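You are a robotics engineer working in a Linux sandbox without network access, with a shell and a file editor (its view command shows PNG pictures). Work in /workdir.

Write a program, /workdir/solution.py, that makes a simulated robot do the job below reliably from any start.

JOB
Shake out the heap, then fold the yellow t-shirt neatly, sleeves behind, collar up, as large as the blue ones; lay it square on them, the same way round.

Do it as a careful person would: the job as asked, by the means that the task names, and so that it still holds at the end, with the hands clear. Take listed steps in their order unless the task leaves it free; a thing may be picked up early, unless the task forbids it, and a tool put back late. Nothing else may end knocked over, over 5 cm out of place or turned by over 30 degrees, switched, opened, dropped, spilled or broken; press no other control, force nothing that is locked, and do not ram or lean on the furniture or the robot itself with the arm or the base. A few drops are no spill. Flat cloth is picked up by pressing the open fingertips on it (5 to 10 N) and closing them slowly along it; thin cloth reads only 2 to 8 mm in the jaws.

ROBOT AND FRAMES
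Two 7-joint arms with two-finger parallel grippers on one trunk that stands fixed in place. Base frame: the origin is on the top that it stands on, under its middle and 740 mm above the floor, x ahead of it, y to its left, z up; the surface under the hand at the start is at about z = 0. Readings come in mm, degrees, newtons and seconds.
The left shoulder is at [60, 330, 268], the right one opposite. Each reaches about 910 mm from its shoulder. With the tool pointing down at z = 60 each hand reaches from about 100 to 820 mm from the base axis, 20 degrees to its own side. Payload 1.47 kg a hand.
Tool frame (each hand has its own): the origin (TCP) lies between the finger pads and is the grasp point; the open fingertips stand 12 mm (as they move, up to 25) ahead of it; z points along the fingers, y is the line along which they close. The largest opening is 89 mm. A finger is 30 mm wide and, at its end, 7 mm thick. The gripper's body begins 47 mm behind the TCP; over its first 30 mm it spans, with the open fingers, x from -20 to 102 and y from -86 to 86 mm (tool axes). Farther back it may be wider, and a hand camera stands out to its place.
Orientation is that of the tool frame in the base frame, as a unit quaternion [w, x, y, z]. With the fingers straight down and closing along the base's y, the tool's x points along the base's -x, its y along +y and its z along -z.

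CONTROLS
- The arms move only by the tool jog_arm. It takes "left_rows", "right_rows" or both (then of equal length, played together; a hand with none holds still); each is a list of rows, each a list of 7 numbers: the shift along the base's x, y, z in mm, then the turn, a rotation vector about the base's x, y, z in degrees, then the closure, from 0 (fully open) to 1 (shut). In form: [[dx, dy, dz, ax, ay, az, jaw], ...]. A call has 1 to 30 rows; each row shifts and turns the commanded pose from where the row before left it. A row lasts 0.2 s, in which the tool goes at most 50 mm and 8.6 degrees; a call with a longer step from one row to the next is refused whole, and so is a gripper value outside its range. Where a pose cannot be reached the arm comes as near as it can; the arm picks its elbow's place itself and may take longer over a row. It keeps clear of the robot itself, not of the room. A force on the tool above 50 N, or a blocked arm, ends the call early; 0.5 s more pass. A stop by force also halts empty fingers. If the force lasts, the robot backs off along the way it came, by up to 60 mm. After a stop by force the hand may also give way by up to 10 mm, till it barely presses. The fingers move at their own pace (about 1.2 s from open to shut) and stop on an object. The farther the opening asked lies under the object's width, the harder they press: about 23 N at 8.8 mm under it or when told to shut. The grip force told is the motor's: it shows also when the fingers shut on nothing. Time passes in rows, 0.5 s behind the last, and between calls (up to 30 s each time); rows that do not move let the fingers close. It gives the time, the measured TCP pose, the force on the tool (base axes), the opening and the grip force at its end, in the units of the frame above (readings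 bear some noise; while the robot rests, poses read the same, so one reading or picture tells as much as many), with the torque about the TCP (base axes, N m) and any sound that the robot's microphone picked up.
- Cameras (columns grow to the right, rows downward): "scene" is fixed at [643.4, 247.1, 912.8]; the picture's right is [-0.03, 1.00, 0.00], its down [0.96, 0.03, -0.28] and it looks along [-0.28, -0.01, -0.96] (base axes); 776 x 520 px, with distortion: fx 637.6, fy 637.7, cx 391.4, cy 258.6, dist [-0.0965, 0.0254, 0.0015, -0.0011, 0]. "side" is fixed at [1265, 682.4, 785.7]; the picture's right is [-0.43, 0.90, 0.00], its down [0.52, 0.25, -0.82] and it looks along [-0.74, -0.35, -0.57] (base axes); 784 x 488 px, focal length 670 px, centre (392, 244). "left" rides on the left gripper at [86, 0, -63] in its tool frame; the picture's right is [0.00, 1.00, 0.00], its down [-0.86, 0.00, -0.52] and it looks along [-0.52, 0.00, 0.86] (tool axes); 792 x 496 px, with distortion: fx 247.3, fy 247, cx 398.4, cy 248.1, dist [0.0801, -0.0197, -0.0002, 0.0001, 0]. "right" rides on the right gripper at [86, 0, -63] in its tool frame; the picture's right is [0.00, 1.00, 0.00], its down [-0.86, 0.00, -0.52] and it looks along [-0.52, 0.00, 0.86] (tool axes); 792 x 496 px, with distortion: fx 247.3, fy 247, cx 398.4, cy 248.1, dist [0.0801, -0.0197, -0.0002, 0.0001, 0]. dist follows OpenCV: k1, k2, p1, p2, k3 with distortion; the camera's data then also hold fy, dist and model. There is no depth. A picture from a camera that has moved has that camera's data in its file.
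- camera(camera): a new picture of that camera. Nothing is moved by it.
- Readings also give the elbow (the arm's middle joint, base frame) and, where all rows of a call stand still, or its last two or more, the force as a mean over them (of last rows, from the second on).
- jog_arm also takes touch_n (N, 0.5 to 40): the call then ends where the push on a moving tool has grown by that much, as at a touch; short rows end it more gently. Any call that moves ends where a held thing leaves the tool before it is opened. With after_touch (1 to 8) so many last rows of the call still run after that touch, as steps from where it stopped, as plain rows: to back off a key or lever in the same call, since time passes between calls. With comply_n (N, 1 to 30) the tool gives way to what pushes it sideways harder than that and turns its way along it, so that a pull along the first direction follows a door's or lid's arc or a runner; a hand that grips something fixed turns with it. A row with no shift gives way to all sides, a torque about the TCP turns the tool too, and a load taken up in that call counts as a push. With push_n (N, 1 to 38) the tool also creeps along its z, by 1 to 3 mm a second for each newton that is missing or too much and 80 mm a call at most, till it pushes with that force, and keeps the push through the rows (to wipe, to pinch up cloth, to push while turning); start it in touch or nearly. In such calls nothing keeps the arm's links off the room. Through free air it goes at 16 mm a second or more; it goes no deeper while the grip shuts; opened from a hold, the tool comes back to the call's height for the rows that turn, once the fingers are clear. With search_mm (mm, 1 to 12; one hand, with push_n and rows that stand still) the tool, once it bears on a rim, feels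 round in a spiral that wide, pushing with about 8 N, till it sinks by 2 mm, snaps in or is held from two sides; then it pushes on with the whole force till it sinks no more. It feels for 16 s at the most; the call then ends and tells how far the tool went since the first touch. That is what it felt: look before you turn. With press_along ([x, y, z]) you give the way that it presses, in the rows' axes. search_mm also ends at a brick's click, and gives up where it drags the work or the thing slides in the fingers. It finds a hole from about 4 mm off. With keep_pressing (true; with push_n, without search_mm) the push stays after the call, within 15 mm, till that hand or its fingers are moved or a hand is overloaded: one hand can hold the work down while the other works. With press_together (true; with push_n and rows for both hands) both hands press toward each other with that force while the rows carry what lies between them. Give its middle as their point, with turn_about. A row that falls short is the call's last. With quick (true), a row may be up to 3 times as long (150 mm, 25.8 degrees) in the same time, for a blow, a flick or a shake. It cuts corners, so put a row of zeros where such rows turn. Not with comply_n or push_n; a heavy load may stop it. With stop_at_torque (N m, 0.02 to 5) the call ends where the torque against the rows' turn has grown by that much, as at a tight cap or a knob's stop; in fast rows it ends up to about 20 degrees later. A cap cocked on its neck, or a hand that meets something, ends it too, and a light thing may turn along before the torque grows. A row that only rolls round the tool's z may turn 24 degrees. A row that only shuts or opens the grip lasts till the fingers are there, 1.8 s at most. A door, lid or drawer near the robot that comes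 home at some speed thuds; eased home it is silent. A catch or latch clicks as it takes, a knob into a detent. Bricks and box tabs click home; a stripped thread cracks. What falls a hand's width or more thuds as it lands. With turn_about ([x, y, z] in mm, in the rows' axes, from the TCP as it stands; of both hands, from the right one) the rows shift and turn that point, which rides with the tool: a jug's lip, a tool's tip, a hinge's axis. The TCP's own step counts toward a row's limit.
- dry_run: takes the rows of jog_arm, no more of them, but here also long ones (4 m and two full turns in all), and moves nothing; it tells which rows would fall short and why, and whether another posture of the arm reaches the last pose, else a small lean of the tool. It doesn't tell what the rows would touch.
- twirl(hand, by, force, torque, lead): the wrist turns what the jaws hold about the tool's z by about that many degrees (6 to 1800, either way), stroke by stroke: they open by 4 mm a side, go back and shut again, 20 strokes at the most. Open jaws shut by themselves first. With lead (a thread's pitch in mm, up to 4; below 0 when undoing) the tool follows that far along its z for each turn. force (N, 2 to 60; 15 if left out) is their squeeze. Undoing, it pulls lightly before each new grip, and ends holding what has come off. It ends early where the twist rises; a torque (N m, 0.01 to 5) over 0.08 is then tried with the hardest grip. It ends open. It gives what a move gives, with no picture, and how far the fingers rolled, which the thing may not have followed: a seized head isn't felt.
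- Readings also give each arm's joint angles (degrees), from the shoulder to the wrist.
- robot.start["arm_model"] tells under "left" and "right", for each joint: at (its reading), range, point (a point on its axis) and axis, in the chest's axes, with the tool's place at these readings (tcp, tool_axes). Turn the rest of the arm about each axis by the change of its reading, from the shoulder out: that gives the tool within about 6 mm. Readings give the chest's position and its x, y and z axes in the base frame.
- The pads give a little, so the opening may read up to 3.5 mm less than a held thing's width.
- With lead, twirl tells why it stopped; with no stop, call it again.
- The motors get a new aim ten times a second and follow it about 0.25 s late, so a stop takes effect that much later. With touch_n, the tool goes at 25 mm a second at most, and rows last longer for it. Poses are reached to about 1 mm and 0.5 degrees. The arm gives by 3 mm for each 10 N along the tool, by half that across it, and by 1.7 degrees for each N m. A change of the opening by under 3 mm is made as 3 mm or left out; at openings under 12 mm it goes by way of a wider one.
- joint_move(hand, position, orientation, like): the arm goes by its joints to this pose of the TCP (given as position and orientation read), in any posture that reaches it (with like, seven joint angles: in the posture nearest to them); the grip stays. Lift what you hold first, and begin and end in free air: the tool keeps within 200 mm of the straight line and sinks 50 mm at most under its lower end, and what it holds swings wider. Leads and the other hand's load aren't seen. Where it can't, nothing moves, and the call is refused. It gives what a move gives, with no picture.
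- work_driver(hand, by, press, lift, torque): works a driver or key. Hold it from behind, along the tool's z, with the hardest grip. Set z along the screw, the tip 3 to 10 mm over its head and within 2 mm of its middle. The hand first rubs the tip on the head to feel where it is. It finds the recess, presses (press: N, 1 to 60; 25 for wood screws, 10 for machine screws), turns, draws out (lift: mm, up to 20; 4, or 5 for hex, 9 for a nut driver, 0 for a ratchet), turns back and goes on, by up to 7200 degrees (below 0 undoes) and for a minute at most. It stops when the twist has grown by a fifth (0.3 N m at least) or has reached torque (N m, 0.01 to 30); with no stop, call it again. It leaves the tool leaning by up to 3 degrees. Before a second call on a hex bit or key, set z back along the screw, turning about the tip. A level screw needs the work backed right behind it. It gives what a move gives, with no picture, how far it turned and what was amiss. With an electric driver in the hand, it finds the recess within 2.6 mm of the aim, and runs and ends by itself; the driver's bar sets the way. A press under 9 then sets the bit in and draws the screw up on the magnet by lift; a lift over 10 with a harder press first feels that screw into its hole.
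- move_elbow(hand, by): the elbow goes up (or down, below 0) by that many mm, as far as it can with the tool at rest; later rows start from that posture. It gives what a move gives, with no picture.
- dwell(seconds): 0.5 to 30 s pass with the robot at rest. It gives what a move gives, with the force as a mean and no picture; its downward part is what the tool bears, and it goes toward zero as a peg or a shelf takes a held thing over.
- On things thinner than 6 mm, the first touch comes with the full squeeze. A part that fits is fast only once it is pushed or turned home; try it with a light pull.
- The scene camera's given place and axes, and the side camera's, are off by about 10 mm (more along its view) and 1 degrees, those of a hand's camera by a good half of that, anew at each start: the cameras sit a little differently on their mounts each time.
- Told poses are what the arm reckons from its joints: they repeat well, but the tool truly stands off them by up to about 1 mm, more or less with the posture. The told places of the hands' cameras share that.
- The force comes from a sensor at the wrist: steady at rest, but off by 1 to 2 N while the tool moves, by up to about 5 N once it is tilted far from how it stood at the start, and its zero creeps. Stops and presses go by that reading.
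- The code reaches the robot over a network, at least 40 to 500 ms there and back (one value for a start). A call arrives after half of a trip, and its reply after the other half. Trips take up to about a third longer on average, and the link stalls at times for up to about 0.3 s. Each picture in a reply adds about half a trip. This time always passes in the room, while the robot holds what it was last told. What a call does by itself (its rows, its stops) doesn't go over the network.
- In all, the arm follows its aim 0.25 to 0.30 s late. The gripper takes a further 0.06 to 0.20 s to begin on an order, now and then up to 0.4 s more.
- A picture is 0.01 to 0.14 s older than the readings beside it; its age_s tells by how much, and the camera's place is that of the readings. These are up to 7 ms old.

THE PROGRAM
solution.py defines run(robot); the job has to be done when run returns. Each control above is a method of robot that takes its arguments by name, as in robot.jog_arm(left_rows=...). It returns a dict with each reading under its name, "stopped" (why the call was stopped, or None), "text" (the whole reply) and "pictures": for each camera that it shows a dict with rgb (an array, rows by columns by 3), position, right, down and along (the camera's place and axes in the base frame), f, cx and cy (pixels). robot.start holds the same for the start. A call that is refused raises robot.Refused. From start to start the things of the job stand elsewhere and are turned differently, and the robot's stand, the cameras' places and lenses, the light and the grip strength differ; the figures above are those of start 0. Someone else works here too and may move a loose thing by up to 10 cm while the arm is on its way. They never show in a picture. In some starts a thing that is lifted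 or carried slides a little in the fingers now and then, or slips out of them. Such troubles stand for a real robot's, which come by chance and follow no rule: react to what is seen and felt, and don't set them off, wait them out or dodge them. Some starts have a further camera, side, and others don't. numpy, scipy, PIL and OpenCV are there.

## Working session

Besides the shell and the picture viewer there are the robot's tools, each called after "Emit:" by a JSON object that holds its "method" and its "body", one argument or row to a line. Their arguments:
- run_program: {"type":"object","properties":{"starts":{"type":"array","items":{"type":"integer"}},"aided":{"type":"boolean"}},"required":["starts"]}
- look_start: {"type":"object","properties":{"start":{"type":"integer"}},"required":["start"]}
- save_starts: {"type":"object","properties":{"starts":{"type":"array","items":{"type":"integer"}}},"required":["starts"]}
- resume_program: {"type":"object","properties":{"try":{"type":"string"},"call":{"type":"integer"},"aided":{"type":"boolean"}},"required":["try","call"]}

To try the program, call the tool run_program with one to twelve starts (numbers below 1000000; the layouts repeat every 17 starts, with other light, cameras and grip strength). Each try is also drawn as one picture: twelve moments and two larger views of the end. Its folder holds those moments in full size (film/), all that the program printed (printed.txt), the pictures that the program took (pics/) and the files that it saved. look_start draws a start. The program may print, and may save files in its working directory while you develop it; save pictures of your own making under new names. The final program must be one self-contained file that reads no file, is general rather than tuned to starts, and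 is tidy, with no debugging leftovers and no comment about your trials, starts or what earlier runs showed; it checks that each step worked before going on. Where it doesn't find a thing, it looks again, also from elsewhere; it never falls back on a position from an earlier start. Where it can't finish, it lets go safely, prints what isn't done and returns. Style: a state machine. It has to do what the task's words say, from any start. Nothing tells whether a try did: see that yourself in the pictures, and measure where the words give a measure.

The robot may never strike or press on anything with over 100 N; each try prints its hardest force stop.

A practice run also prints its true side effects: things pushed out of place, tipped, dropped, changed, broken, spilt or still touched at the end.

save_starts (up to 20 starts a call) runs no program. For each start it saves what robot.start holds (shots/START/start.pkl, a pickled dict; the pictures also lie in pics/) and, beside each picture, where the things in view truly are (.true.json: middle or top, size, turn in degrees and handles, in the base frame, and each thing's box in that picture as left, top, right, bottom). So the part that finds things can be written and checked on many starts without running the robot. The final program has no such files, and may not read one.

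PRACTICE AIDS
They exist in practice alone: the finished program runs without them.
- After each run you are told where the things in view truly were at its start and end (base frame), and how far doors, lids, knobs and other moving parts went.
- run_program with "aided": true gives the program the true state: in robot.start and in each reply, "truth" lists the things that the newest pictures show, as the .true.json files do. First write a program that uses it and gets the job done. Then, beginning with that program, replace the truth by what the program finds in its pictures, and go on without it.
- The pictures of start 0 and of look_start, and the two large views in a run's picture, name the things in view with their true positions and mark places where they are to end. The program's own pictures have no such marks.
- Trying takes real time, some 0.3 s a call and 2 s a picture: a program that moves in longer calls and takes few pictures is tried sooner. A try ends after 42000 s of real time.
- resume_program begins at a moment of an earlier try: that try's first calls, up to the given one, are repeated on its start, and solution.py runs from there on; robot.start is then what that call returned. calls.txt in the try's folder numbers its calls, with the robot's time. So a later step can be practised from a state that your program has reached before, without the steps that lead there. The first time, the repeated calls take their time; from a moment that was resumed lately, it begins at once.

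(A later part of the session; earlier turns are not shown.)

```bash
cd /workdir && cat src/c_body.py src/a_geom.py
```

```text
# ---------------------------------------------------------------- the controls

WIDEST = 89.0
CAMERA_PLACE = np.array([86.0, 0.0, -63.0 - TIP])
CAMERA_AXES = np.array([[0, 1, 0], [-0.857, 0, -0.515], [-0.515, 0, 0.857]])
# The outline of an open finger as its hand's camera sees it, from the middle of its pad.
FINGER_OUTLINE = np.array([(-14.8, 0.4, -18), (-14.8, 0.4, 12), (14.8, 0.4, 12), (14.8, 8.3, 12), (14.8, 8.5, -4)])


def camera_shift(view, opening):
    """How far a hand's camera sits off its told place, in its own axes, by where the dark fingers show."""
    corners = FINGER_OUTLINE + [0, opening / 2, -TIP]
    points = np.concatenate([np.linspace(a, b, 8)[1:-1] for a, b in zip(corners, corners[1:])])
    along = np.repeat(np.diff(corners, axis=0), 6, 0)
    local = (np.r_[points, points * [1, -1, 1]] - CAMERA_PLACE) @ CAMERA_AXES.T
    outward = unit(np.cross(np.r_[along, -along * [1, -1, 1]] @ CAMERA_AXES.T, local))
    shade, shift = np.log(view.rgb.mean(2, dtype=np.float32) + 10), np.zeros(3)
    for step, reach in ((2.5, 2.5), (0.8, 1.0), (0.25, 0.6)):
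        shifts = shift + step * np.array(list(itertools.product(range(-7, 8), repeat=3)))
        smooth = cv2.GaussianBlur(shade, (0, 0), reach)
        beside, on = (cv2.remap(smooth, view.pixels(local - shifts[:, None] + d * outward), None, cv2.INTER_LINEAR)
                      for d in (reach, -reach))
        contrast = np.tanh(beside - on).mean(1)
        shift = shifts[contrast.argmax()]
    return shift * (contrast.max() > 0.3)


def each(value, hand):
    return value[hand] if isinstance(value, dict) else value


class Body:
    """The robot's controls with its newest readings."""

    def __init__(self, robot):
        self.robot, self.now = robot, robot.start
        chest = np.array(robot.start["chest position"], float)
        self.arms = {hand: Arm(robot.start["arm_model"][hand], chest, hand == "left") for hand in HANDS}
        self.opening = {hand: WIDEST for hand in HANDS}
        self.camera_shifts = {hand: camera_shift(View(robot.start["pictures"][hand]), robot.start[hand + "_width"])
                              for hand in HANDS}

    def call(self, control, **arguments):
        self.now = getattr(self.robot, control)(**arguments)
        return self.now

    def look(self, camera):
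        view = View(self.robot.camera(camera=camera)["pictures"][camera])
        view.position += self.camera_shifts.get(camera, np.zeros(3)) @ view.axes
        return view

    def pose(self, hand):
        w, x, y, z = self.now[hand + "_orientation"]
        frame = Rotation.from_quat([x, y, z, w]).as_matrix()
        return self.now[hand + "_position"] + TIP * frame[:, 2], frame

    def posture(self, hand):
        return np.radians(self.now[hand + "_joint angles"])

    def spheres(self, hand):
        return self.arms[hand].spheres(self.posture(hand)[None])[0]

    def width(self, hand):
        return self.now[hand + "_width"]

    def swing(self, hand, goal, splits=3):
        """Go straight by the joints to a posture, in pieces that keep the tool near a straight line."""
        start = self.posture(hand)
        if np.abs(goal - start).max() < 0.02:
            return
        steps = np.linspace(0, 1, 13)[:, None]
        path, frames = self.arms[hand].pose(start + steps * (goal - start))
        direct = (segment_distance(path, path[0], path[-1]).max() < 150
                  and path[:, 2].min() > min(path[0, 2], path[-1, 2]) - 35)
        if (direct or not splits) and self.arms[hand].plain(goal[None])[0]:
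            x, y, z, w = Rotation.from_matrix(frames[-1]).as_quat()
            with contextlib.suppress(self.robot.Refused):
                reply = self.call("joint_move", hand=hand, position=(path[-1] - TIP * frames[-1, :, 2]).tolist(),
                                  orientation=[float(w), float(x), float(y), float(z)],
                                  like=np.degrees(goal).tolist())
                if reply["stopped"]:
                    raise Trouble(f"the {hand} arm was stopped: {reply['stopped']}")
                return
        if not splits:
            Rows(self, [hand]).to({hand: (path[-1], frames[-1])}).play()
            return
        self.swing(hand, (start + goal) / 2, splits - 1)
        if np.abs(self.posture(hand) - (start + goal) / 2).max() < 0.2:
            self.swing(hand, goal, splits - 1)


class Rows:
    """Rows for one hand or both, built from poses and then played."""

    def __init__(self, body, hands):
        self.body = body
        self.poses = {hand: body.pose(hand) for hand in hands}
        self.opening = {hand: body.opening[hand] for hand in hands}
        self.rows = {hand: [] for hand in hands}

    def to(self, poses, speed=240.0, opening=None, least=1):
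        """Go to the poses at a speed in mm/s, the jaws going evenly to an opening, or each to its own."""
        shifts = {hand: place - self.poses[hand][0] - TIP * (frame - self.poses[hand][1])[:, 2]
                  for hand, (place, frame) in poses.items()}
        turns = {hand: np.degrees(turn_between(self.poses[hand][1], poses[hand][1])) for hand in poses}
        count = max(least, *(int(np.ceil(max(norm(shifts[hand]) * 5 / speed, norm(turns[hand]) / max(8.2, speed / 30))))
                             for hand in poses))
        for hand in poses:
            goal = self.opening[hand] if opening is None else each(opening, hand)
            for gap in np.linspace(self.opening[hand], goal, count + 1)[1:]:
                self.rows[hand].append(np.r_[shifts[hand] / count, turns[hand] / count, 1 - gap / WIDEST])
            self.poses[hand], self.opening[hand] = poses[hand], goal
        return self

    def by(self, shift, speed=240.0, opening=None, least=1):
        """Shift all hands alike, or each by its own shift."""
        return self.to({hand: (place + each(shift, hand), frame) for hand, (place, frame) in self.poses.items()},
                       speed, opening, least)

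    def along(self, course, stages, speeds):
        for stage, speed in zip(stages, np.broadcast_to(speeds, len(stages))):
            self.to(course.poses(stage), speed)
        return self

    def rest(self, count):
        return self.by(np.zeros(3), least=count)

    def shortfall(self):
        """By how many mm the robot foresees that the rows would fall short."""
        with contextlib.suppress(self.body.robot.Refused):
            reply = self.body.robot.dry_run(**{hand + "_rows": np.array(rows).tolist() for hand, rows in self.rows.items()})
            return max(map(float, re.findall(r"short by ([\d.]+) mm", reply["text"])), default=0)
        return 0

    def play(self, **options):
        rows = {hand: np.array(rows) for hand, rows in self.rows.items()}
        aims = {hand: np.array(self.body.now[hand + "_position"]) for hand in rows}
        for first in range(0, len(next(iter(rows.values()))), 30):
            part = {hand: rows[hand][first:first + 30] for hand in rows}
            if any(norm(r[:, :3]).max() > 49.9 or norm(r[:, 3:6]).max() > 8.5 for r in part.values()):
                options["quick"] = True
            reply = self.body.call("jog_arm", **{hand + "_rows": part[hand].tolist() for hand in part}, **options)
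            for hand in part:
                reached = part[hand][-1, 6] == part[hand][0, 6] or not reply["stopped"]
                self.body.opening[hand] = (1 - part[hand][-1, 6]) * WIDEST if reached else self.body.width(hand)
            if "left the tool" in (reply["stopped"] or ""):
                raise Slip("the cloth has slipped out of a hand")
            if reply["stopped"] and "touch_n" not in options:
                raise Trouble(f"the move was stopped: {reply['stopped']}")
            if reply["stopped"]:
                return
            for hand in part:
                aims[hand] = aims[hand] + part[hand][:, :3].sum(0)
                if "push_n" not in options and norm(reply[hand + "_position"] - aims[hand]) > 45:
                    raise Trouble(f"the {hand} hand did not get where it was sent")
import base64
import collections
import contextlib
import functools
import itertools
import re
from enum import Enum

import cv2
import numpy as np
from scipy import ndimage as ndi
from scipy.optimize import least_squares
from scipy.spatial.transform import Rotation

HANDS = ("left", "right")
UP = np.array([0.0, 0.0, 1.0])
CORNERS = np.array([(-1, -1), (1, -1), (1, 1), (-1, 1)])


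class Trouble(Exception):
    """A step did not work; the state machine looks again and goes on from what it sees."""


class Slip(Trouble):
    """The cloth has left a hand."""


class NoWay(Trouble):
    """The arms cannot do a step where the shirt lies."""


class Unfinished(Exception):
    """The job cannot be finished."""


# ---------------------------------------------------------------- geometry

def other(hand):
    return "left" if hand == "right" else "right"


def norm(v):
    return np.linalg.norm(v, axis=-1)


def unit(v):
    v = np.asarray(v, float)
    return v / np.maximum(norm(v), 1e-9)[..., None]


def heading(degrees):
    """The level unit vector at this angle from the base's x."""
    a = np.radians(degrees)
    return np.stack([np.cos(a), np.sin(a), 0 * a], -1)


def bearing(v):
    return np.degrees(np.arctan2(v[..., 1], v[..., 0]))


def wrap(degrees):
    return (degrees + 180) % 360 - 180


def at_height(p, z):
    return np.array([p[0], p[1], z], float)


def spin(rotvec):
    """Rotation matrices of rotation vectors (radians)."""
    rotvec = np.asarray(rotvec, float)
    return Rotation.from_rotvec(rotvec.reshape(-1, 3)).as_matrix().reshape(rotvec.shape + (3,))


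def turn_between(a, b):
    """The rotation vectors that take frames a to frames b."""
    m = b @ np.swapaxes(a, -1, -2)
    return Rotation.from_matrix(m.reshape(-1, 3, 3)).as_rotvec().reshape(m.shape[:-1])


def tool_down(yaw, lean=0.0, toward=0.0):
    """Fingers down with the tool's x at this yaw, then leant so that they point toward a bearing."""
    x = heading(yaw)
    frame = np.stack([x, np.cross(-UP, x), 0 * x - UP], -1)
    return spin(np.radians(lean)[..., None] * np.cross(-UP, heading(toward))) @ frame


def segment_distance(p, a, b):
    a, b = np.asarray(a, float), np.asarray(b, float)
    t = np.clip((p - a) @ (b - a) / max((b - a) @ (b - a), 1e-9), 0, 1)
    return norm(p - a - t[..., None] * (b - a))


class Frame:
    """Level axes of a shirt: up points to its collar, side to the right of that. May stand for many at once."""

    def __init__(self, origin, angle):
        self.origin, self.angle = np.asarray(origin, float) * [1, 1, 0], angle
        self.up, self.side = heading(angle), heading(angle - 90)

    def __getitem__(self, index):
        return Frame(self.origin[index], self.angle[index])

    def at(self, local):
        """The places of points given as (side, up)."""
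        local = np.asarray(local, float)
        origin = self.origin if local.ndim == 1 else self.origin[..., None, :]
        return origin + local @ np.stack([self.side, self.up], -2)

    def local(self, points):
        offset = points - self.origin
        return np.stack([(offset * self.side).sum(-1), (offset * self.up).sum(-1)], -1)


class Box(Frame):
    """A folded shirt or a pile of them, with its origin in the middle; the size is width and length."""

    def __init__(self, origin, angle, size, height=0.0):
        super().__init__(origin, angle)
        self.size, self.height = np.array(size, float), height

    def __getitem__(self, index):
        return Box(self.origin[index], self.angle[index], self.size, self.height)

    def facing(self, angle):
        """The same rectangle, with that one of its four edges up which is nearest to the angle."""
        quarters = round(wrap(angle - self.angle) / 90)
        return Box(self.origin, self.angle + 90 * quarters, np.roll(self.size, quarters), self.height)

    def toward(self, goal, share):
        """Where it is after a share of the arc to the goal, turning evenly about one point."""
        turn, chord = wrap(goal.angle - self.angle), goal.origin - self.origin
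        length = norm(chord) * share * np.sinc(share * turn / 360) / np.sinc(turn / 360)
        shift = length[..., None] * heading(bearing(chord) + (share - 1) * turn / 2)
        return Box(self.origin + shift, self.angle + share * turn, self.size)

    def outside(self, points):
        beyond = np.abs(self.local(points)) - self.size / 2
        return norm(np.maximum(beyond, 0)) + np.minimum(beyond.max(-1), 0)

    def corners(self, margin=0.0):
        return self.at(CORNERS * (self.size / 2 + margin))


class View:
    """A picture with its camera's data."""

    def __init__(self, picture):
        self.rgb = picture["rgb"]
        self.position = np.array(picture["position"], float)
        self.axes = np.array([picture["right"], picture["down"], picture["along"]], float)
        self.lens = np.array([[picture["f"], 0, picture["cx"]],
                              [0, picture.get("fy", picture["f"]), picture["cy"]], [0, 0, 1.0]])
        self.dist = np.array(picture.get("dist", np.zeros(5)), float)

    def pixels(self, local):
        """Pixels of points given in the camera's axes; far outside the picture where not in view."""
        z = np.maximum(local[..., 2], 1e-3)
        x, y = local[..., 0] / z, local[..., 1] / z
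        r2 = np.minimum(x * x + y * y, 100)
        (fx, _, cx), (_, fy, cy) = self.lens[:2]
        k1, k2, p1, p2, k3 = self.dist
        gain = 1 + r2 * (k1 + r2 * (k2 + r2 * k3))
        u = fx * (x * gain + 2 * p1 * x * y + p2 * (r2 + 2 * x * x)) + cx
        v = fy * (y * gain + p1 * (r2 + 2 * y * y) + 2 * p2 * x * y) + cy
        ahead = (local[..., 2] > 1) & (r2 < 1.1 * (cx * cx + cy * cy) / fx ** 2 + 0.1)
        return np.where(ahead[..., None], np.stack([u, v], -1), -999).astype(np.float32)

    def project(self, points):
        return self.pixels((points - self.position) @ self.axes.T)

    def holds(self, pixels):
        return ((pixels > 2) & (pixels < np.array(self.rgb.shape[1::-1]) - 3)).all(-1)
```

```bash
cd /workdir && cat src/g_eyes.py src/h_holds.py; sed -n 255,265p src/f_plans.py
```

```text
# ---------------------------------------------------------------- finding the things

PILE_HEIGHT = 41.0
ROUNDING = np.array([10.0, 16.0])    # its rounded edges make the pile look so much smaller than it is
COLLAR_CONTRAST = 0.06


def ring(centre, radius):
    """Points on a disc."""
    return at_height(centre, 0) + heading(137.5 * np.arange(60)) * radius * np.sqrt(np.linspace(0, 1, 60))[:, None]


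class Eyes:
    """Finds the shirt and the pile, and looks again from elsewhere where they do not show in full."""

    def __init__(self, handler):
        self.handler, self.room = handler, handler.room
        self.first_sight = None     # the pile and its outline as they were found, and the vantage that they were seen from

    def search(self, colour, least, name):
        """Look over the table, part by part, till a patch of this colour shows. Gives points on it."""
        room = self.room
        middle = (room.end - TABLE_LENGTH / 2) * room.axes[0] + (room.wall - TABLE_DEPTH / 2) * room.axes[1]
        views, looks = [self.handler.view(camera) for camera in ("scene", *HANDS)], 0
        for _ in range(10):
            chart = Chart(middle, 840, views, room, 20, step=4)
            outline = chart.outline(colour, least)
            if outline:
                return outline.points
            cells, unseen = chart.cells[::12, ::12], chart.source[::12, ::12] < 0
            on_table = room.on_table(cells) > 20
            near = norm(cells[on_table][:, None] - cells[on_table]) < 280
            part = near[(near @ ((unseen[on_table] + 0.1) * 0.1 ** looks)).argmax()]
            looks = looks + part
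            views = self.handler.survey(cells[on_table][part])[:2] + views[:7]
        raise Unfinished(f"{name} cannot be found")

    def hidden_rim(self, chart, outline):
        beyond = outline.rim - 12 * outline.inward
        return beyond[chart.hidden(beyond) & (self.handler.free(beyond, 500, 500) > 0)]

    def shirt(self, points, height, views=None):
        """The shirt's outline and the views that show it. It is looked for at the points first, or in these views."""
        earlier = []
        for attempt in range(5):
            views = views or self.handler.survey(points)
            chart = Chart(points.mean(0), 540, views[:2] + earlier + views[2:], self.room, height)
            outline = chart.outline(yellowness, 6000)
            if outline is None:
                points, views = self.search(yellowness, 5000, "the yellow shirt"), None
                continue
            hidden, astray = self.hidden_rim(chart, outline), norm(outline.centre - at_height(points.mean(0), 0)) > 140
            if attempt >= 2 or not (astray or len(hidden) > 4):
                return outline, views[:2] + earlier
            points = np.r_[outline.points[::len(outline.points) // 60], hidden[::len(hidden) // 25 + 1]]
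            earlier, views = views[:2] + earlier, None
        raise Trouble("the yellow shirt does not show from near")

    def overhead(self, centre, vantage=None):
        """A vantage as straight above a folded shirt as can be, unless one is given, and the views from there."""
        points = ring(centre, 175) + 30 * UP
        vantage = vantage or self.handler.vantage(points, plumb=True)
        return vantage, self.handler.survey(points, vantage)

    def pile_chart(self, views, centre):
        return Chart(centre, 330, views, self.room, PILE_HEIGHT - 4, draped=False)

    def find_pile(self):
        """Measure the pile. The dark band of its neckline tells which way round it lies."""
        centre, sights = self.search(blueness, 12000, "the pile of blue shirts").mean(0), []
        for _ in range(6):
            vantage, views = self.overhead(centre)
            chart = self.pile_chart(views, centre)
            outline = chart.outline(blueness, 12000)
            if outline is None:
                centre = self.search(blueness, 12000, "the pile of blue shirts").mean(0)
                continue
            box = outline.box(views[0].position, PILE_HEIGHT)
            facings = [box.facing(box.angle + turn) for turn in (0, 90, 180, 270)]
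            contrasts = np.array([find_collar(views, pile, (0, pile.size[1] / 2), PILE_HEIGHT)[0] for pile in facings])
            doubt = (max(0.04 - np.diff(np.sort(contrasts))[-1], 0) * 100
                     + (chart.at(chart.source, outline.rim - 12 * outline.inward) != 0).mean() * 10
                     + max(0.92 - outline.area / box.size.prod(), 0) * 20 + norm(outline.centre - centre) / 60)
            sights.append((doubt, facings[contrasts.argmax()], outline, vantage))
            centre = outline.centre
            if doubt < 0.2 + 0.3 * len(sights):
                break
        if not sights:
            raise Trouble("the pile does not show from near")
        self.first_sight = min(sights, key=lambda sight: sight[0])[1:]
        self.room.pile = self.first_sight[0]

    def follow_pile(self):
        """Look at the pile again from where it was first seen; it has moved as its bare edges have. Gives the views."""
        (first, outline, vantage), pile = self.first_sight, self.room.pile
        views = self.overhead(pile.origin, vantage)[1]
        chart = self.pile_chart(views[:1], pile.origin)
        blue = ndi.binary_opening(chart.merged(blueness) > 0) & chart.near_table
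        covered = (chart.merged(yellowness) > 0) | (chart.source < 0)
        both = ndi.binary_fill_holes(ndi.binary_closing(blue | covered, iterations=3))
        bare = chart.cells[blue & ~ndi.binary_erosion(both) & ~ndi.binary_dilation(covered, iterations=3)][::4]
        if len(bare) > 10:
            fit = fit_pattern(outline, pile.local(bare), [first])
            self.room.pile = Box(pile.at(fit.local(first.origin)), pile.angle + first.angle - fit.angle, pile.size, pile.height)
        return views

    def aim(self, hand, grip, outline, height):
        """How far the cloth lies off its outline round a grip, as the hand sees it from just above.
        Where the outline does not fit, as on a high heap, the cloth must at least end near the fingers."""
        chart = Chart(grip.middle, 85, [self.handler.view(hand)], self.room, height, step=1.5)
        yellow = np.sign(chart.merged(yellowness, 0))
        near = (chart.source >= 0) & (np.abs(outline.inside(chart.cells)) < 32)
        cells, signs = chart.cells[near][::2], yellow[near][::2]
        weights = np.exp(-(norm((cells - grip.middle)[:, :2]) / 60) ** 2)
        line = np.arange(-18, 19, 1.5)
        shifts = np.stack(np.meshgrid(line, line, [0.0]), -1).reshape(-1, 3)
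        wrong = np.clip(0.5 - signs * outline.inside(cells - shifts[:, None]) / 4, 0, 1) @ weights / (weights.sum() + 1)
        best = (wrong + norm(shifts) / 1500).argmin()
        if wrong[best] < 0.16:
            return shifts[best]
        across = chart.at(yellow, grip.held + np.outer(np.arange(0, 90, 6), grip.outward))
        if across[0] < 0 or across.min() > 0:
            raise Trouble("the shirt does not lie as it was seen")
        return 0 * UP

    def face(self, frame):
        """Look at the open shirt's neck: 1 where its back is up, -1 where the front neckline shows."""
        views = self.handler.survey(ring(frame.at((0, LENGTH - 40)), 90))
        return -1 if find_collar(views[:2], frame, (0, LENGTH), 5)[0] > COLLAR_CONTRAST else 1


# ---------------------------------------------------------------- judging how the shirt lies

class Spread:
    """How well the shirt is spread out, by its outline. Its face is 1 with the back up, -1 with the front up
    and 0 where that cannot be told."""

    def __init__(self, outline, slack):
        self.area, self.frame, self.open, self.flat, self.face = outline.area, None, False, False, 0
        if outline.area < 120000:
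            return
        points = pattern()
        guesses = [Frame(outline.centre - 0.52 * LENGTH * heading(angle), angle) for angle in range(0, 360, 30)]
        self.frame = frame = fit_pattern(outline, points, guesses)
        depths, (out, up) = outline.inside(frame.at(points)), np.abs(points).T
        trunk = (out < 120) | ((up > 55) & (up < 245))
        self.open = np.percentile(np.abs(depths[trunk]), 85) < 25
        seen = frame.local(outline.rim)
        self.flaws = [np.abs(depths[trunk]).max() / 20,
                      max(-seen[:, 1].min(), seen[:, 1].max() - LENGTH) / 18,
                      (SLEEVE_TIP[0] - min(seen[:, 0].max(), -seen[:, 0].min())) / 55,
                      -depths[up < 60].min() / 45,
                      (170000 - outline.area) / 18000]
        self.flat = max(self.flaws) < slack


def packet_flaws(outline, views, packet, size, height):
    """What keeps the folded shirt from being neat; each is over 1 where it will not do."""
    contrast, shift = find_collar(views, packet, (0, packet.size[1] / 2), height, 30)
    return {"size": np.abs(packet.size - size).max() / 19,
            "sticking out": packet.outside(outline.rim).max() / 14,
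            "corners": -outline.inside(packet.corners()).min() / 40,
            "collar": max(COLLAR_CONTRAST / 2 / max(contrast, 1e-3), abs(shift[0]) / 27)}


# ---------------------------------------------------------------- choosing how to take up the crumpled shirt

ANYWHERE = 0.1          # the worth of a hold at any part that is no corner
HEAP_DEPTH = 17.0       # how far inside the edge of crumpled cloth the middle of the jaws is set


def landmarks(outline):
    """For each point of the rim, how likely a hem corner, a sleeve tip and a shoulder lies just inside it.
    A small network that was taught on simulated crumpled shirts passes what each point sees along the rim."""
    weights = iter(np.sinh(np.frombuffer(base64.b85decode("".join(WEIGHTS.split())), np.int8) / 24) / 20)

    def take(rows, columns=40):
        return np.fromiter(weights, float, rows * columns).reshape(rows, columns)

    def layer(values, columns=40):
        return values @ take(values.shape[1], columns) + take(1, columns)

    state = np.maximum(layer(outline.features()), 0)
    for stride in (1, 3, 9, 20, 2, 6):
        taps = [np.roll(state, -stride * step, 0) for step in range(-2, 3)] + [state.mean(0)]
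        state = state + np.maximum(layer(sum(tap * gain for tap, gain in zip(taps, take(6)))), 0)
    return dict(zip("HSA", 1 / (1 + np.exp(-layer(state, 3).T))))


class Choice:
    """Grips to take the shirt up by, the hold that they are hoped to give, and how sure that is.
    The span between the hands is that of the hold, unless the cloth between the grips lies straight.
    With the face of the shirt known, the first grip is at its side 1."""

    def __init__(self, hold, grips, sureness, worth, straight=False, face=0):
        self.hold, self.grips, self.sureness, self.worth, self.straight, self.face = hold, grips, sureness, worth, straight, face
        self.span = norm(grips[0].held - grips[1].held) if straight else hold.span

    def keeping_side(self, grips):
        """At which side the left hand must end for the back to come up; 0 if that is not known."""
        return self.face if grips.get("left") is self.grips[0] else -self.face


class Shaker:
    """Plans the handlings that bring the shirt from a heap to lying flat with its back up."""

    def __init__(self, handler):
        self.handler, self.room = handler, handler.room
        self.used = []          # the holds so far, and the area that the shirt covered before each
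        self.missed = []        # where the jaws have found no cloth since then
        self.hem = None         # the frame and the face of the shirt, if it was last laid down by its hem for sure

    def freshness(self, hold, spread):
        """A hold counts for less each time that it has lately failed to spread the shirt."""
        areas = [area for _, area in self.used[1:]] + [spread.area]
        alike = (HOLDS["HH"], SWAP) if hold is SWAP else (hold,)
        vain = sum(last in alike and after < 1.1 * before for (last, before), after in list(zip(self.used, areas))[-4:])
        return 1 if spread.flat else (0.75 if spread.open or self.hem else 0.55) ** vain

    def usable(self, middles):
        usable = self.handler.footing(middles) > 22
        for place in self.missed:
            usable &= norm((middles - place)[..., :2]) > 20
        return usable & (np.minimum(*(reach.cost(middles) for reach in self.handler.reach.values())) < 25)

    def choices(self, outline, spread):
        hem = (spread.frame, spread.face) if spread.open else self.hem
        found = self.hem_choices(outline, *hem) if hem else []
        hem_found, middles, peaks = bool(found), outline.rim + HEAP_DEPTH * outline.inward, []
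        usable = self.usable(middles) & (outline.inside(middles + HEAP_DEPTH * outline.inward) > 3)
        for part, chances in landmarks(outline).items():
            chances = (chances + norm(outline.rim - outline.centre) / 1e4) * usable * self.handler.rng.uniform(0.9, 1, len(chances))
            for _ in range(3):
                best = chances.argmax()
                if chances[best]:
                    edge = outline.rim[best] + (self.room.ground(middles[best]) + 6) * UP
                    peaks.append((part, min(chances[best], 0.99), Grip(edge, -outline.inward[best], HEAP_DEPTH, 30)))
                chances = chances * (norm(middles - middles[best]) > 70)
        found += [Choice(ONE_HAND, [grip], chance, ANYWHERE + (ONE_HAND.worth - ANYWHERE) * chance) for _, chance, grip in peaks]
        for (part, a, first), (partner, b, second) in itertools.combinations(peaks, 2):
            hold = HOLDS["".join(sorted(part + partner))]
            if 170 < norm(first.middle - second.middle) < hold.span + 60 and not (hem_found and hold is HOLDS["HH"]):
                found.append(Choice(hold, [first, second], a * b, hold.worth * a * b + 1.8 * ANYWHERE * (a + b - 2 * a * b)))
        return found

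    def hem_choices(self, outline, frame, face):
        """The choices of the hem corners, if they show where the frame has them."""
        ways = {side: heading(frame.angle + 180 + DIAGONAL * side) for side in (1, -1)}
        tips = [outline.tip(frame.at((side * HEM[0], 0)), way) for side, way in ways.items()]
        grips = [Grip(tip + (self.room.ground(tip) + 3) * UP, way, 12) for tip, way in zip(tips, ways.values())]
        corners = frame.local(np.array(tips))
        if np.abs(np.abs(corners) - HEM).max() > 75 or not self.usable(np.array([grip.middle for grip in grips])).all():
            return []
        straight = norm(tips[0] - tips[1]) > 2 * HEM[0] - 18
        return [Choice(hold, grips, 1, 1.2 * hold.worth, straight, face) for hold in (HOLDS["HH"], SWAP)[:1 + abs(face)]]

    def note(self, choice, laying, grips, area):
        """Keep in mind how the shirt, which covered so much, has been taken up and is laid down."""
        self.used.append((choice.hold, area))
        self.hem = (laying.spot, choice.keeping_side(grips) * laying.side) if choice.sureness == 1 else None

    def plan(self, outline, spread, spots):
        """The choice, laying and course that promise to get the shirt flat soonest."""
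        handler, plans = self.handler, []
        ways = [(0.4 * cost - 3 * HANDLING * choice.worth * self.freshness(choice.hold, spread), choice, grips)
                for choice in self.choices(outline, spread) for cost, grips in handler.hands_for(choice.grips)]
        ways.sort(key=lambda way: way[0])
        for first in range(0, min(len(ways), 24), 6):
            for cost, choice, grips in ways[first:first + 6]:
                liking = spots.liking(choice.hold, choice.sureness, choice.keeping_side(grips))
                plans += [(cost + 0.4 * lay + rank, choice, grips, laying)
                          for rank, (lay, laying) in enumerate(spots.layings(grips, choice.hold, liking))]
            plans.sort(key=lambda plan: plan[0])
            best = None
            for cost, choice, grips, laying in plans[:12]:
                if best and cost > best[0]:
                    break
                course = handler.plan(grips, functools.partial(laying.keys, handler.bases, grips, choice.span))
                if course and (not best or cost + max(course.strain - 3, 0) < best[0]):
                    best = cost + max(course.strain - 3, 0), choice, laying, course
            if best:
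                return best[1:]
            del plans[:12]
        raise NoWay("the arms cannot take the shirt up")
        return self.best_draw(packet, options)

    @staticmethod
    def can_steer(start, goal, first, second):
        """Whether both grips pull, and neither would have to push, on the arc from start to goal."""
        stage = start.toward(goal, np.float64(0.01))
        (aside, ahead), ends = start.local(stage.origin), start.local(np.array([first.held, second.held]))
        moment = GYRATION ** 2 * np.radians(stage.angle - start.angle) + ends[0, 1] * aside
        return np.ptp(ends[:, 0]) > 105 and ends[0, 0] * ahead < moment < ends[1, 0] * ahead and abs(aside) < 0.7 * ahead

    def best_draw(self, packet, options):
```

```bash
cd /workdir && cat dev/land.py dev/spots.py dev/why.py; cat dev/hooks.py dev/b1.py dev/build.py dev/mk.sh
```

```text
"""which landings can be lifted to and drawn on from"""
import sys; sys.path.insert(0,'/workdir/dev')
from spots import *
PACK={2:(516,-66,41),3:(485,-2,39),5:(501,-12,34),9:(529,-104,21),0:(343,403,159),1:(361,368,165),8:(343,403,159),11:(343,403,159)}
for i in(6,7,10): PACK[i]=PACK[2]
for i in(4,12,13,16): PACK[i]=PACK[3]
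if __name__=='__main__':
  for i in map(int,sys.argv[1:]):
    h=handler(i); c=Carrier(h,SIZE); pile=h.room.pile; x,y,a=PACK[i]; p=Box([x,y,0],a,(208,230)); o=drawn(p.corners()); t=time.time()
    d=c.draw(o,p); out=[f'{i}: direct {d and (len(d.course.hands),round(d.course.strain,1),round(c.misfit(d.goal)))}']; n=0
    for short,turn in c.LANDINGS:
        g=Box(pile.origin+short*heading(pile.angle+turn/2),pile.angle+turn,p.size)
        if h.free(g.corners(),30,500).min()<-10: out.append(f'({short},{turn}) blocked'); continue
        l=c.lift(o,p,g); d=l and short and c.draw(drawn(g.corners()),g)
        out.append(f'({short},{turn}) '+('-' if not l else 'L%.1f'%l.strain+(' D%d %.1f m%d'%(len(d.course.hands),d.course.strain,c.misfit(d.goal)) if d else ' nodraw'*bool(short))))
        n+=bool(l)
        if n>=4: break
    print(' | '.join(out),'%.0fs'%(time.time()-t),flush=True)
import sys; sys.path.insert(0,'/workdir/dev')
from lib import *
from mock0 import Kin
PILES={2:(-211,99,50),3:(-262,231,44),4:(-268,172,38),5:(-237,176,20),6:(-201,173,65),7:(-189,150,49),9:(-164,121,61),10:(-172,147,35),12:(-227,122,50),13:(-271,166,27),16:(-295,261,60),15:(-250,-420,45)}
SIZE=np.array([215.,244.])
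def true_pile(i):
    k=Kin(i); b=[t for t in k.truth if 'blue' in t['name']]
    if b and i%17 not in(15,): return Box(b[0]['centre'],b[0]['yaw']+90,(210,233),41.)
    x,y,a=PILES[i%17]; return Box([x,y,0],a,(210,233),41.)
def handler(i):
    k=Kin(i); k.room.pile=true_pile(i); return Handler(Body(k),k.room)
def canvas(h):
    room=h.room; im=np.full((440,440,3),255,'u1'); px=lambda p:np.stack([220-p[...,1]/4.6,240-p[...,0]/4.6],-1).astype('i4')
    c=np.array([(room.end-a)*room.axes[0]+(room.wall-b)*room.axes[1] for a,b in((0,0),(1430,0),(1430,810),(0,810))]); cv2.fillPoly(im,[px(c)],(190,215,225)); cv2.line(im,px(c[0]),px(c[1]),(0,0,0),3)
    for p in h.planner.posts: cv2.circle(im,px(p),int(p[2]/4.6),(60,60,60),-1)
    cv2.fillPoly(im,[px(room.pile.corners())],(200,140,60)); cv2.circle(im,px(room.pile.at([0,100])),4,(90,40,0),-1); return im,px
def describe(c,full=True):
    if not c: return print('  no course')
    print('  COURSE strain %.1f cost %.1f'%(c.strain,c.cost),len(c.stages),'stages')
    for k in range(c.count*full):
        print('    ',k,*['%s %s yaw %4.0f lean %2.0f to %4.0f |'%(h[0],p.round(),bearing(f[:,0]),np.degrees(np.arccos(-f[2,2])),bearing(f[:,2])) for h,(p,f) in c.poses(k).items()])
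def sheet(ims,cols=3):
    while len(ims)%cols: ims.append(ims[0]*0)
    cv2.imwrite('/tmp/m.jpg',np.vstack([np.hstack(ims[i:i+cols]) for i in range(0,len(ims),cols)]))
from spots import *
def why(h,c,others):
    arm=h.body.arms[c.hand]; q=c.postures; cen=arm.spheres(q); room=h.room.gaps(cen)[:,4:]
    own=sphere_gaps(cen[:,WRIST:],RADII[WRIST:],cen[:,:SHOULDER+1],RADII[:SHOULDER+1])+5; ot=sphere_gaps(cen,RADII,others,RADII)
    sp=np.degrees(np.minimum(q-arm.limits[:,0],arm.limits[:,1]-q))
    print(' ',c.hand,'strain %.1f'%c.strain)
    for k in range(len(q)):
        m=norm(arm.pose(q[k:k+1])[0][0]-c.positions[k]); s=[f'{n} {v.min():.0f}@{v.argmin()+o}' for n,v,o,l in(('room',room[k],4,18),('own',own[k],WRIST,18),('other',ot[k],0,18),('joint',sp[k],1,4)) if v.min()<l]+[f'miss {m:.0f}']*int(m>5)
        if s: print('     ',k,c.positions[k].round(),*s)
def spy(h):
    old=h.planner.shape
    def shape(hand,keys,others,**k):
        c=old(hand,keys,others,**k)
        if c.strain>10: why(h,c,others)
        return c
    h.planner.shape=shape
if __name__=='__main__':
    k,h,C,S,size=setup(5); spy(h); f=Frame([555,46,0],216.); held,tg=half_fold(f,234)
    ways=h.hands_for([(Grip(a,f.up,FOLD_OPENING),b) for a,b in zip(held,tg)]); print([w[0] for w in ways]); print(info(h.plan_any([ways[0][1]],fold_keys)))
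    k,h,C,S,size=setup(9); spy(h); f=Frame([610,-37,0],204.); shirt=Box(f.at([0,117]),f.angle+180,size)
    for c,goal,options in C.moves(shirt)[:2]: print(c,[list(o) for o in options]); print(info(h.plan_any(options,lambda *a:draw_keys(h.room,*a))))
"""the program with logging and chart pictures"""
import sys; sys.path.insert(0,'/workdir/dev')
import lib,traceback
from lib import *
from aid import Logged,chart_picture
QUIET=False; import os; lib.MOST_HANDLINGS=int(os.environ.get("MOST",40))
R1=lambda v:np.round(np.asarray(v,float)).astype(int).tolist()
def timed(cls,name,show):
    f=getattr(cls,name)
    def g(s,*a,**k):
        t=time.process_time()
        try: r=f(s,*a,**k)
        except Trouble as e: print('  %s FAILED %s %.0fs'%(name.upper(),e,time.process_time()-t),flush=True); raise
        text=show(s,r,*a,**k)
        if text: print('  %s %s %.0fs'%(name.upper(),text,time.process_time()-t),flush=True)
        return r
    setattr(cls,name,g)
def brief(c): return 'strain %.1f cost %.0f '%(c.strain,c.cost)+' '.join('%s%s>%s lean %d'%(h[0],R1(c.poses(1)[h][0]),R1(c.poses(c.count-3)[h][0]),np.degrees(np.arccos(-c.poses(1)[h][1][2,2]))) for h in c.hands)
timed(Spots,'rehearse',lambda s,r,f:'%s %d folding %.1f'%(R1(f.origin[:2]),f.angle%360,s.folding[s.nearness(f).argmax()]))
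timed(Eyes,'aim',lambda s,r,h,*a:'%s %s'%(h,r[:2]))
timed(Handler,'pinch',lambda s,r,c:' '.join('%s w%.1f z%.0f'%(h[0],s.body.width(h),s.body.pose(h)[0][2]) for h in c.hands))
timed(Handler,'stretch',lambda s,r,c,k:'span %.0f'%norm(s.body.pose('left')[0]-s.body.pose('right')[0]))
go_on=Course.go_on
def spy_go_on(c,key,postures):
    at=int(np.argmin(np.abs(c.stages-key))); dq={h[0]:R1(np.degrees(postures[h]-c.postures[h][at])) for h in c.hands}; before=c.strain; r=go_on(c,key,postures)
    if c.strain>5 or max(np.abs(d).max() for d in dq.values())>14:
        print('  GO_ON key %d strain %.1f (planned %.1f) dq'%(key,c.strain,before),dq,{h[0]:R1(np.degrees(postures[h])) for h in c.hands},flush=True)
        if c.strain>10: pickle.dump(c,open('course%d.pkl'%(time.time()%1e5),'wb'))
    return r
Course.go_on=spy_go_on
class Watch(Job):
    def __init__(s,robot):
        super().__init__(robot); s.k=0; s.robot=robot; s.t0=time.time(); print('room',bearing(s.room.axes[0]).round(),round(s.room.end),round(s.room.wall))
    def report(s,trouble):
        print('  TROUBLE',repr(trouble),flush=True)
        if isinstance(trouble,(ValueError,IndexError)): traceback.print_exc(file=sys.stdout)
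    def save(s,tag,lines=(),marks=(),half=330,height=4,centre=None):
        c=Chart(s.outline.centre if centre is None else centre,half,s.views,s.room,height,step=half/220); im=chart_picture(c,s.outline,marks); n=len(im)-1
        px=lambda p:(n-c.index(p)[...,::-1]).round().astype('i4')
        for l in lines:
            if len(l)==4: cv2.polylines(im,[px(l)],True,(255,255,0),1)
            else:
                for p in px(l): cv2.circle(im,tuple(map(int,p)),1,(255,255,0),-1)
        s.k+=1; cv2.putText(im,f'{s.k} {tag}',(4,16),0,.55,(255,255,255),2); cv2.imwrite(f'c{s.k:02d}.jpg',im)
        pickle.dump((tag,s.outline.grid.origin,s.outline.grid.step,np.packbits(s.outline.mask),s.outline.mask.shape,getattr(s.robot,'yellow',None),getattr(s.robot,'n',0)),open('seen.pkl','ab'))
    def cross(s):
        t=getattr(s.robot,'yellow',None)
        if not t or 'own_corners' not in t: return 0
        H1,H2,S1,S2=np.array(t['own_corners']); return np.cross(H1-H2,np.array(t['neck'])-H2)[2]/1000
    def truth(s):
        t=getattr(s.robot,'yellow',None)
        return 'TRUE open %s top %s cross %.0f'%(t.get('lies_open'),t.get('top_z'),s.cross()) if t else ''
    def find_pile(s):
        r=super().find_pile(); p=s.room.pile; print('  PILE',p.origin,round(p.angle,1),p.size,getattr(s.robot,'blue','')); return r
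    def plan_ahead(s):
        p=s.spread
        if s.folds is None: print('  SEE %d area %.0f open %d flat %d face %d'%(s.k+1,s.outline.area,p.open,p.flat,p.face),np.array(getattr(p,'flaws',[])),p.frame and (R1(p.frame.origin[:2]),round(p.frame.angle%360)),s.truth(),'clock %.0f'%(time.time()-s.t0),flush=True)
        super().plan_ahead()
    def shake_out(s):
        plan=s.shaker.plan
        def spy(*a):
            t=time.process_time(); r=choice,laying,c=plan(*a); name=([k for k,v in HOLDS.items() if v is choice.hold]+['swap' if choice.hold is SWAP else 'one'])[0]
            print('  HOLD',name,'sure %.2f'%choice.sureness,'straight'*bool(choice.straight),'spot',R1(laying.spot.origin[:2]),round(laying.spot.angle),'side',laying.side,'keep',choice.keeping_side(c.grips),'lift',laying.lift,brief(c),'%.0fs'%(time.process_time()-t),flush=True)
            s.save(name+' face%d'%s.spread.face,[s.spread.frame.at(pattern())] if s.spread.frame else [],[(h[0],g.middle) for h,g in c.grips.items()]); return r
        s.shaker.plan=spy
        try: return super().shake_out()
        finally: s.shaker.plan=plan
    def take(s,course,height,keys,*a):
        if height!=4: print('  TAKE',course.count,'keys',brief(course),flush=True)
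        super().take(course,height,keys,*a)
    def next_fold(s):
        before=dict(s.folds); r=super().next_fold(); print('  FOLDS',{k:round(v) for k,v in (s.folds or before).items()},r.name,R1(s.frame.origin[:2]),'%.1f'%(s.frame.angle%360),s.truth())
        for side in before: print('    profile',side,*side_profile(s.outline,s.frame,side)[1][::3].astype(int))
        s.save(r.name,[s.frame.at(pattern(before))],height=6); return r
    def check_packet(s):
        r=super().check_packet(); p=s.room.pile; b=s.packet
        print('  PACKET at',p.local(b.origin),'turn %.1f'%wrap(b.angle-p.angle),'size',b.size,'want',s.size,'misfit %.0f'%s.carrier.misfit(b),{k:round(float(v),2) for k,v in packet_flaws(s.outline,s.views,b,s.size,s.room.ground(b.origin)+PACKET_HEIGHT).items()},'own',b.origin[:2],round(b.angle%360,1),'pile',p.origin[:2],round(p.angle,1),'clock %.0f'%(time.time()-s.t0),flush=True)
        t=getattr(s.robot,'yellow',None)
        if t: print('    TRUE',{k:t.get(k) for k in('centre','size','yaw','top_z','neck','corners')},getattr(s.robot,'blue',''))
        s.save(r.name,[b.corners(),p.corners()],half=220,height=PACKET_HEIGHT); return r
def run(robot):
    try: Watch(robot if QUIET else Logged(robot)).run()
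    except Exception: traceback.print_exc(file=sys.stdout)
"""real batch: true face, lenient, with extra pictures"""
import sys; sys.path.insert(0,'/workdir/dev')
import lib,hooks,traceback
from lib import *
from aid import Logged
CAP=7600
class B1(hooks.Watch):
    def __init__(s,robot):
        super().__init__(robot); s.cam='side' if 'side' in robot.start['pictures'] and not hooks.QUIET else 'scene'; s.lenient=0
        h=s.handler; let_go=h.let_go; stretch=h.stretch; face=s.eyes.face; carry=h.carry
        def lg(*a): s.body.look(s.cam); let_go(*a)
        def st(*a): stretch(*a); s.body.look(s.cam)
        def fc(frame):
            views=h.survey(ring(frame.at((0,LENGTH-40)),90)); c,shift=find_collar(views[:2],frame,(0,LENGTH),5); x=s.cross()
            print('  FACE contrast %.3f'%c,shift,'cross %.0f'%x,'call',getattr(s.robot,'n',0),'frame',frame.origin[:2],round(frame.angle,1))
            pickle.dump((getattr(s.robot,'n',0),frame.origin,frame.angle,x,[(v.position,v.axes,v.blinds) for v in views]),open('face.pkl','ab'))
            return int(np.sign(x)) if abs(x)>40 else -1 if c>COLLAR_CONTRAST else 1
        h.let_go=lg; h.stretch=st; s.eyes.face=fc
    def take(s,course,height,*a):
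        if time.time()-s.t0>CAP+(0 if height==4 else 2400): raise Unfinished('time cap')
        super().take(course,height,*a)
        if height!=4: s.body.look(course.hands[0])
    def lay_down(s,course,speed,homeward=False):
        if not homeward: return super().lay_down(course,speed)
        carry=s.handler.carry; carry(course,range(2,5),speed,True); s.body.look(s.cam); carry(course,range(5,course.count-2),speed,True); s.handler.let_go(course)
    def start_over(s,reason):
        why=str(reason)
        if 'not neat' in why and s.moves<4:
            print('  LENIENT',why); return State.DONE if s.carrier.misfit(s.packet)<ON_PILE else State.CARRY
        if ('not folded evenly' in why or 'too far' in why or 'does not stay' in why) and len(s.folds)==2:
            print('  LENIENT',why); return State.FOLD_HALF
        if 'pile' in why and time.time()-s.t0>4000: raise Unfinished(why)
        return super().start_over(reason)
def run(robot):
    try: B1(robot if hooks.QUIET else Logged(robot)).run()
    except Exception: traceback.print_exc(file=sys.stdout)
"""python dev/build.py NET [hooks file] -> solution.py"""
import sys,glob,pickle,base64,textwrap,numpy as np
sys.path.insert(0,'/workdir/dev')
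def weights(name):
    import net; P=list(pickle.load(open(f'/workdir/data/{name}.net','rb')).P); P[-1]=P[-1][:,:3]
    q=np.clip(np.round(np.arcsinh(np.concatenate([p.ravel() for p in P])*20)*24),-127,127).astype('i1'); s=base64.b85encode(q.tobytes(),pad=True).decode()
    open('/workdir/src/z_weights.py','w').write('\n\n# The weights of the network in landmarks(), a byte each.\nWEIGHTS = """\n'+'\n'.join(s[i:i+120] for i in range(0,len(s),120))+'\n"""\n')
if __name__=='__main__':
    if sys.argv[1]!='-': weights(sys.argv[1])
    s=''.join(open(f).read() for f in sorted(glob.glob('/workdir/src/[a-z]_*.py')))
    for f in sys.argv[2:]: s+='\n\n'+open(f).read()
    open('/workdir/solution.py','w').write(s); print(len(s.splitlines()),'lines')
#!/bin/bash
# quiet mock runs: logs in /tmp/mock_START.txt
export OPENBLAS_NUM_THREADS=1
for a in "$@"; do python /workdir/dev/mock.py $a > /tmp/mock_$a.txt 2>&1; done
```

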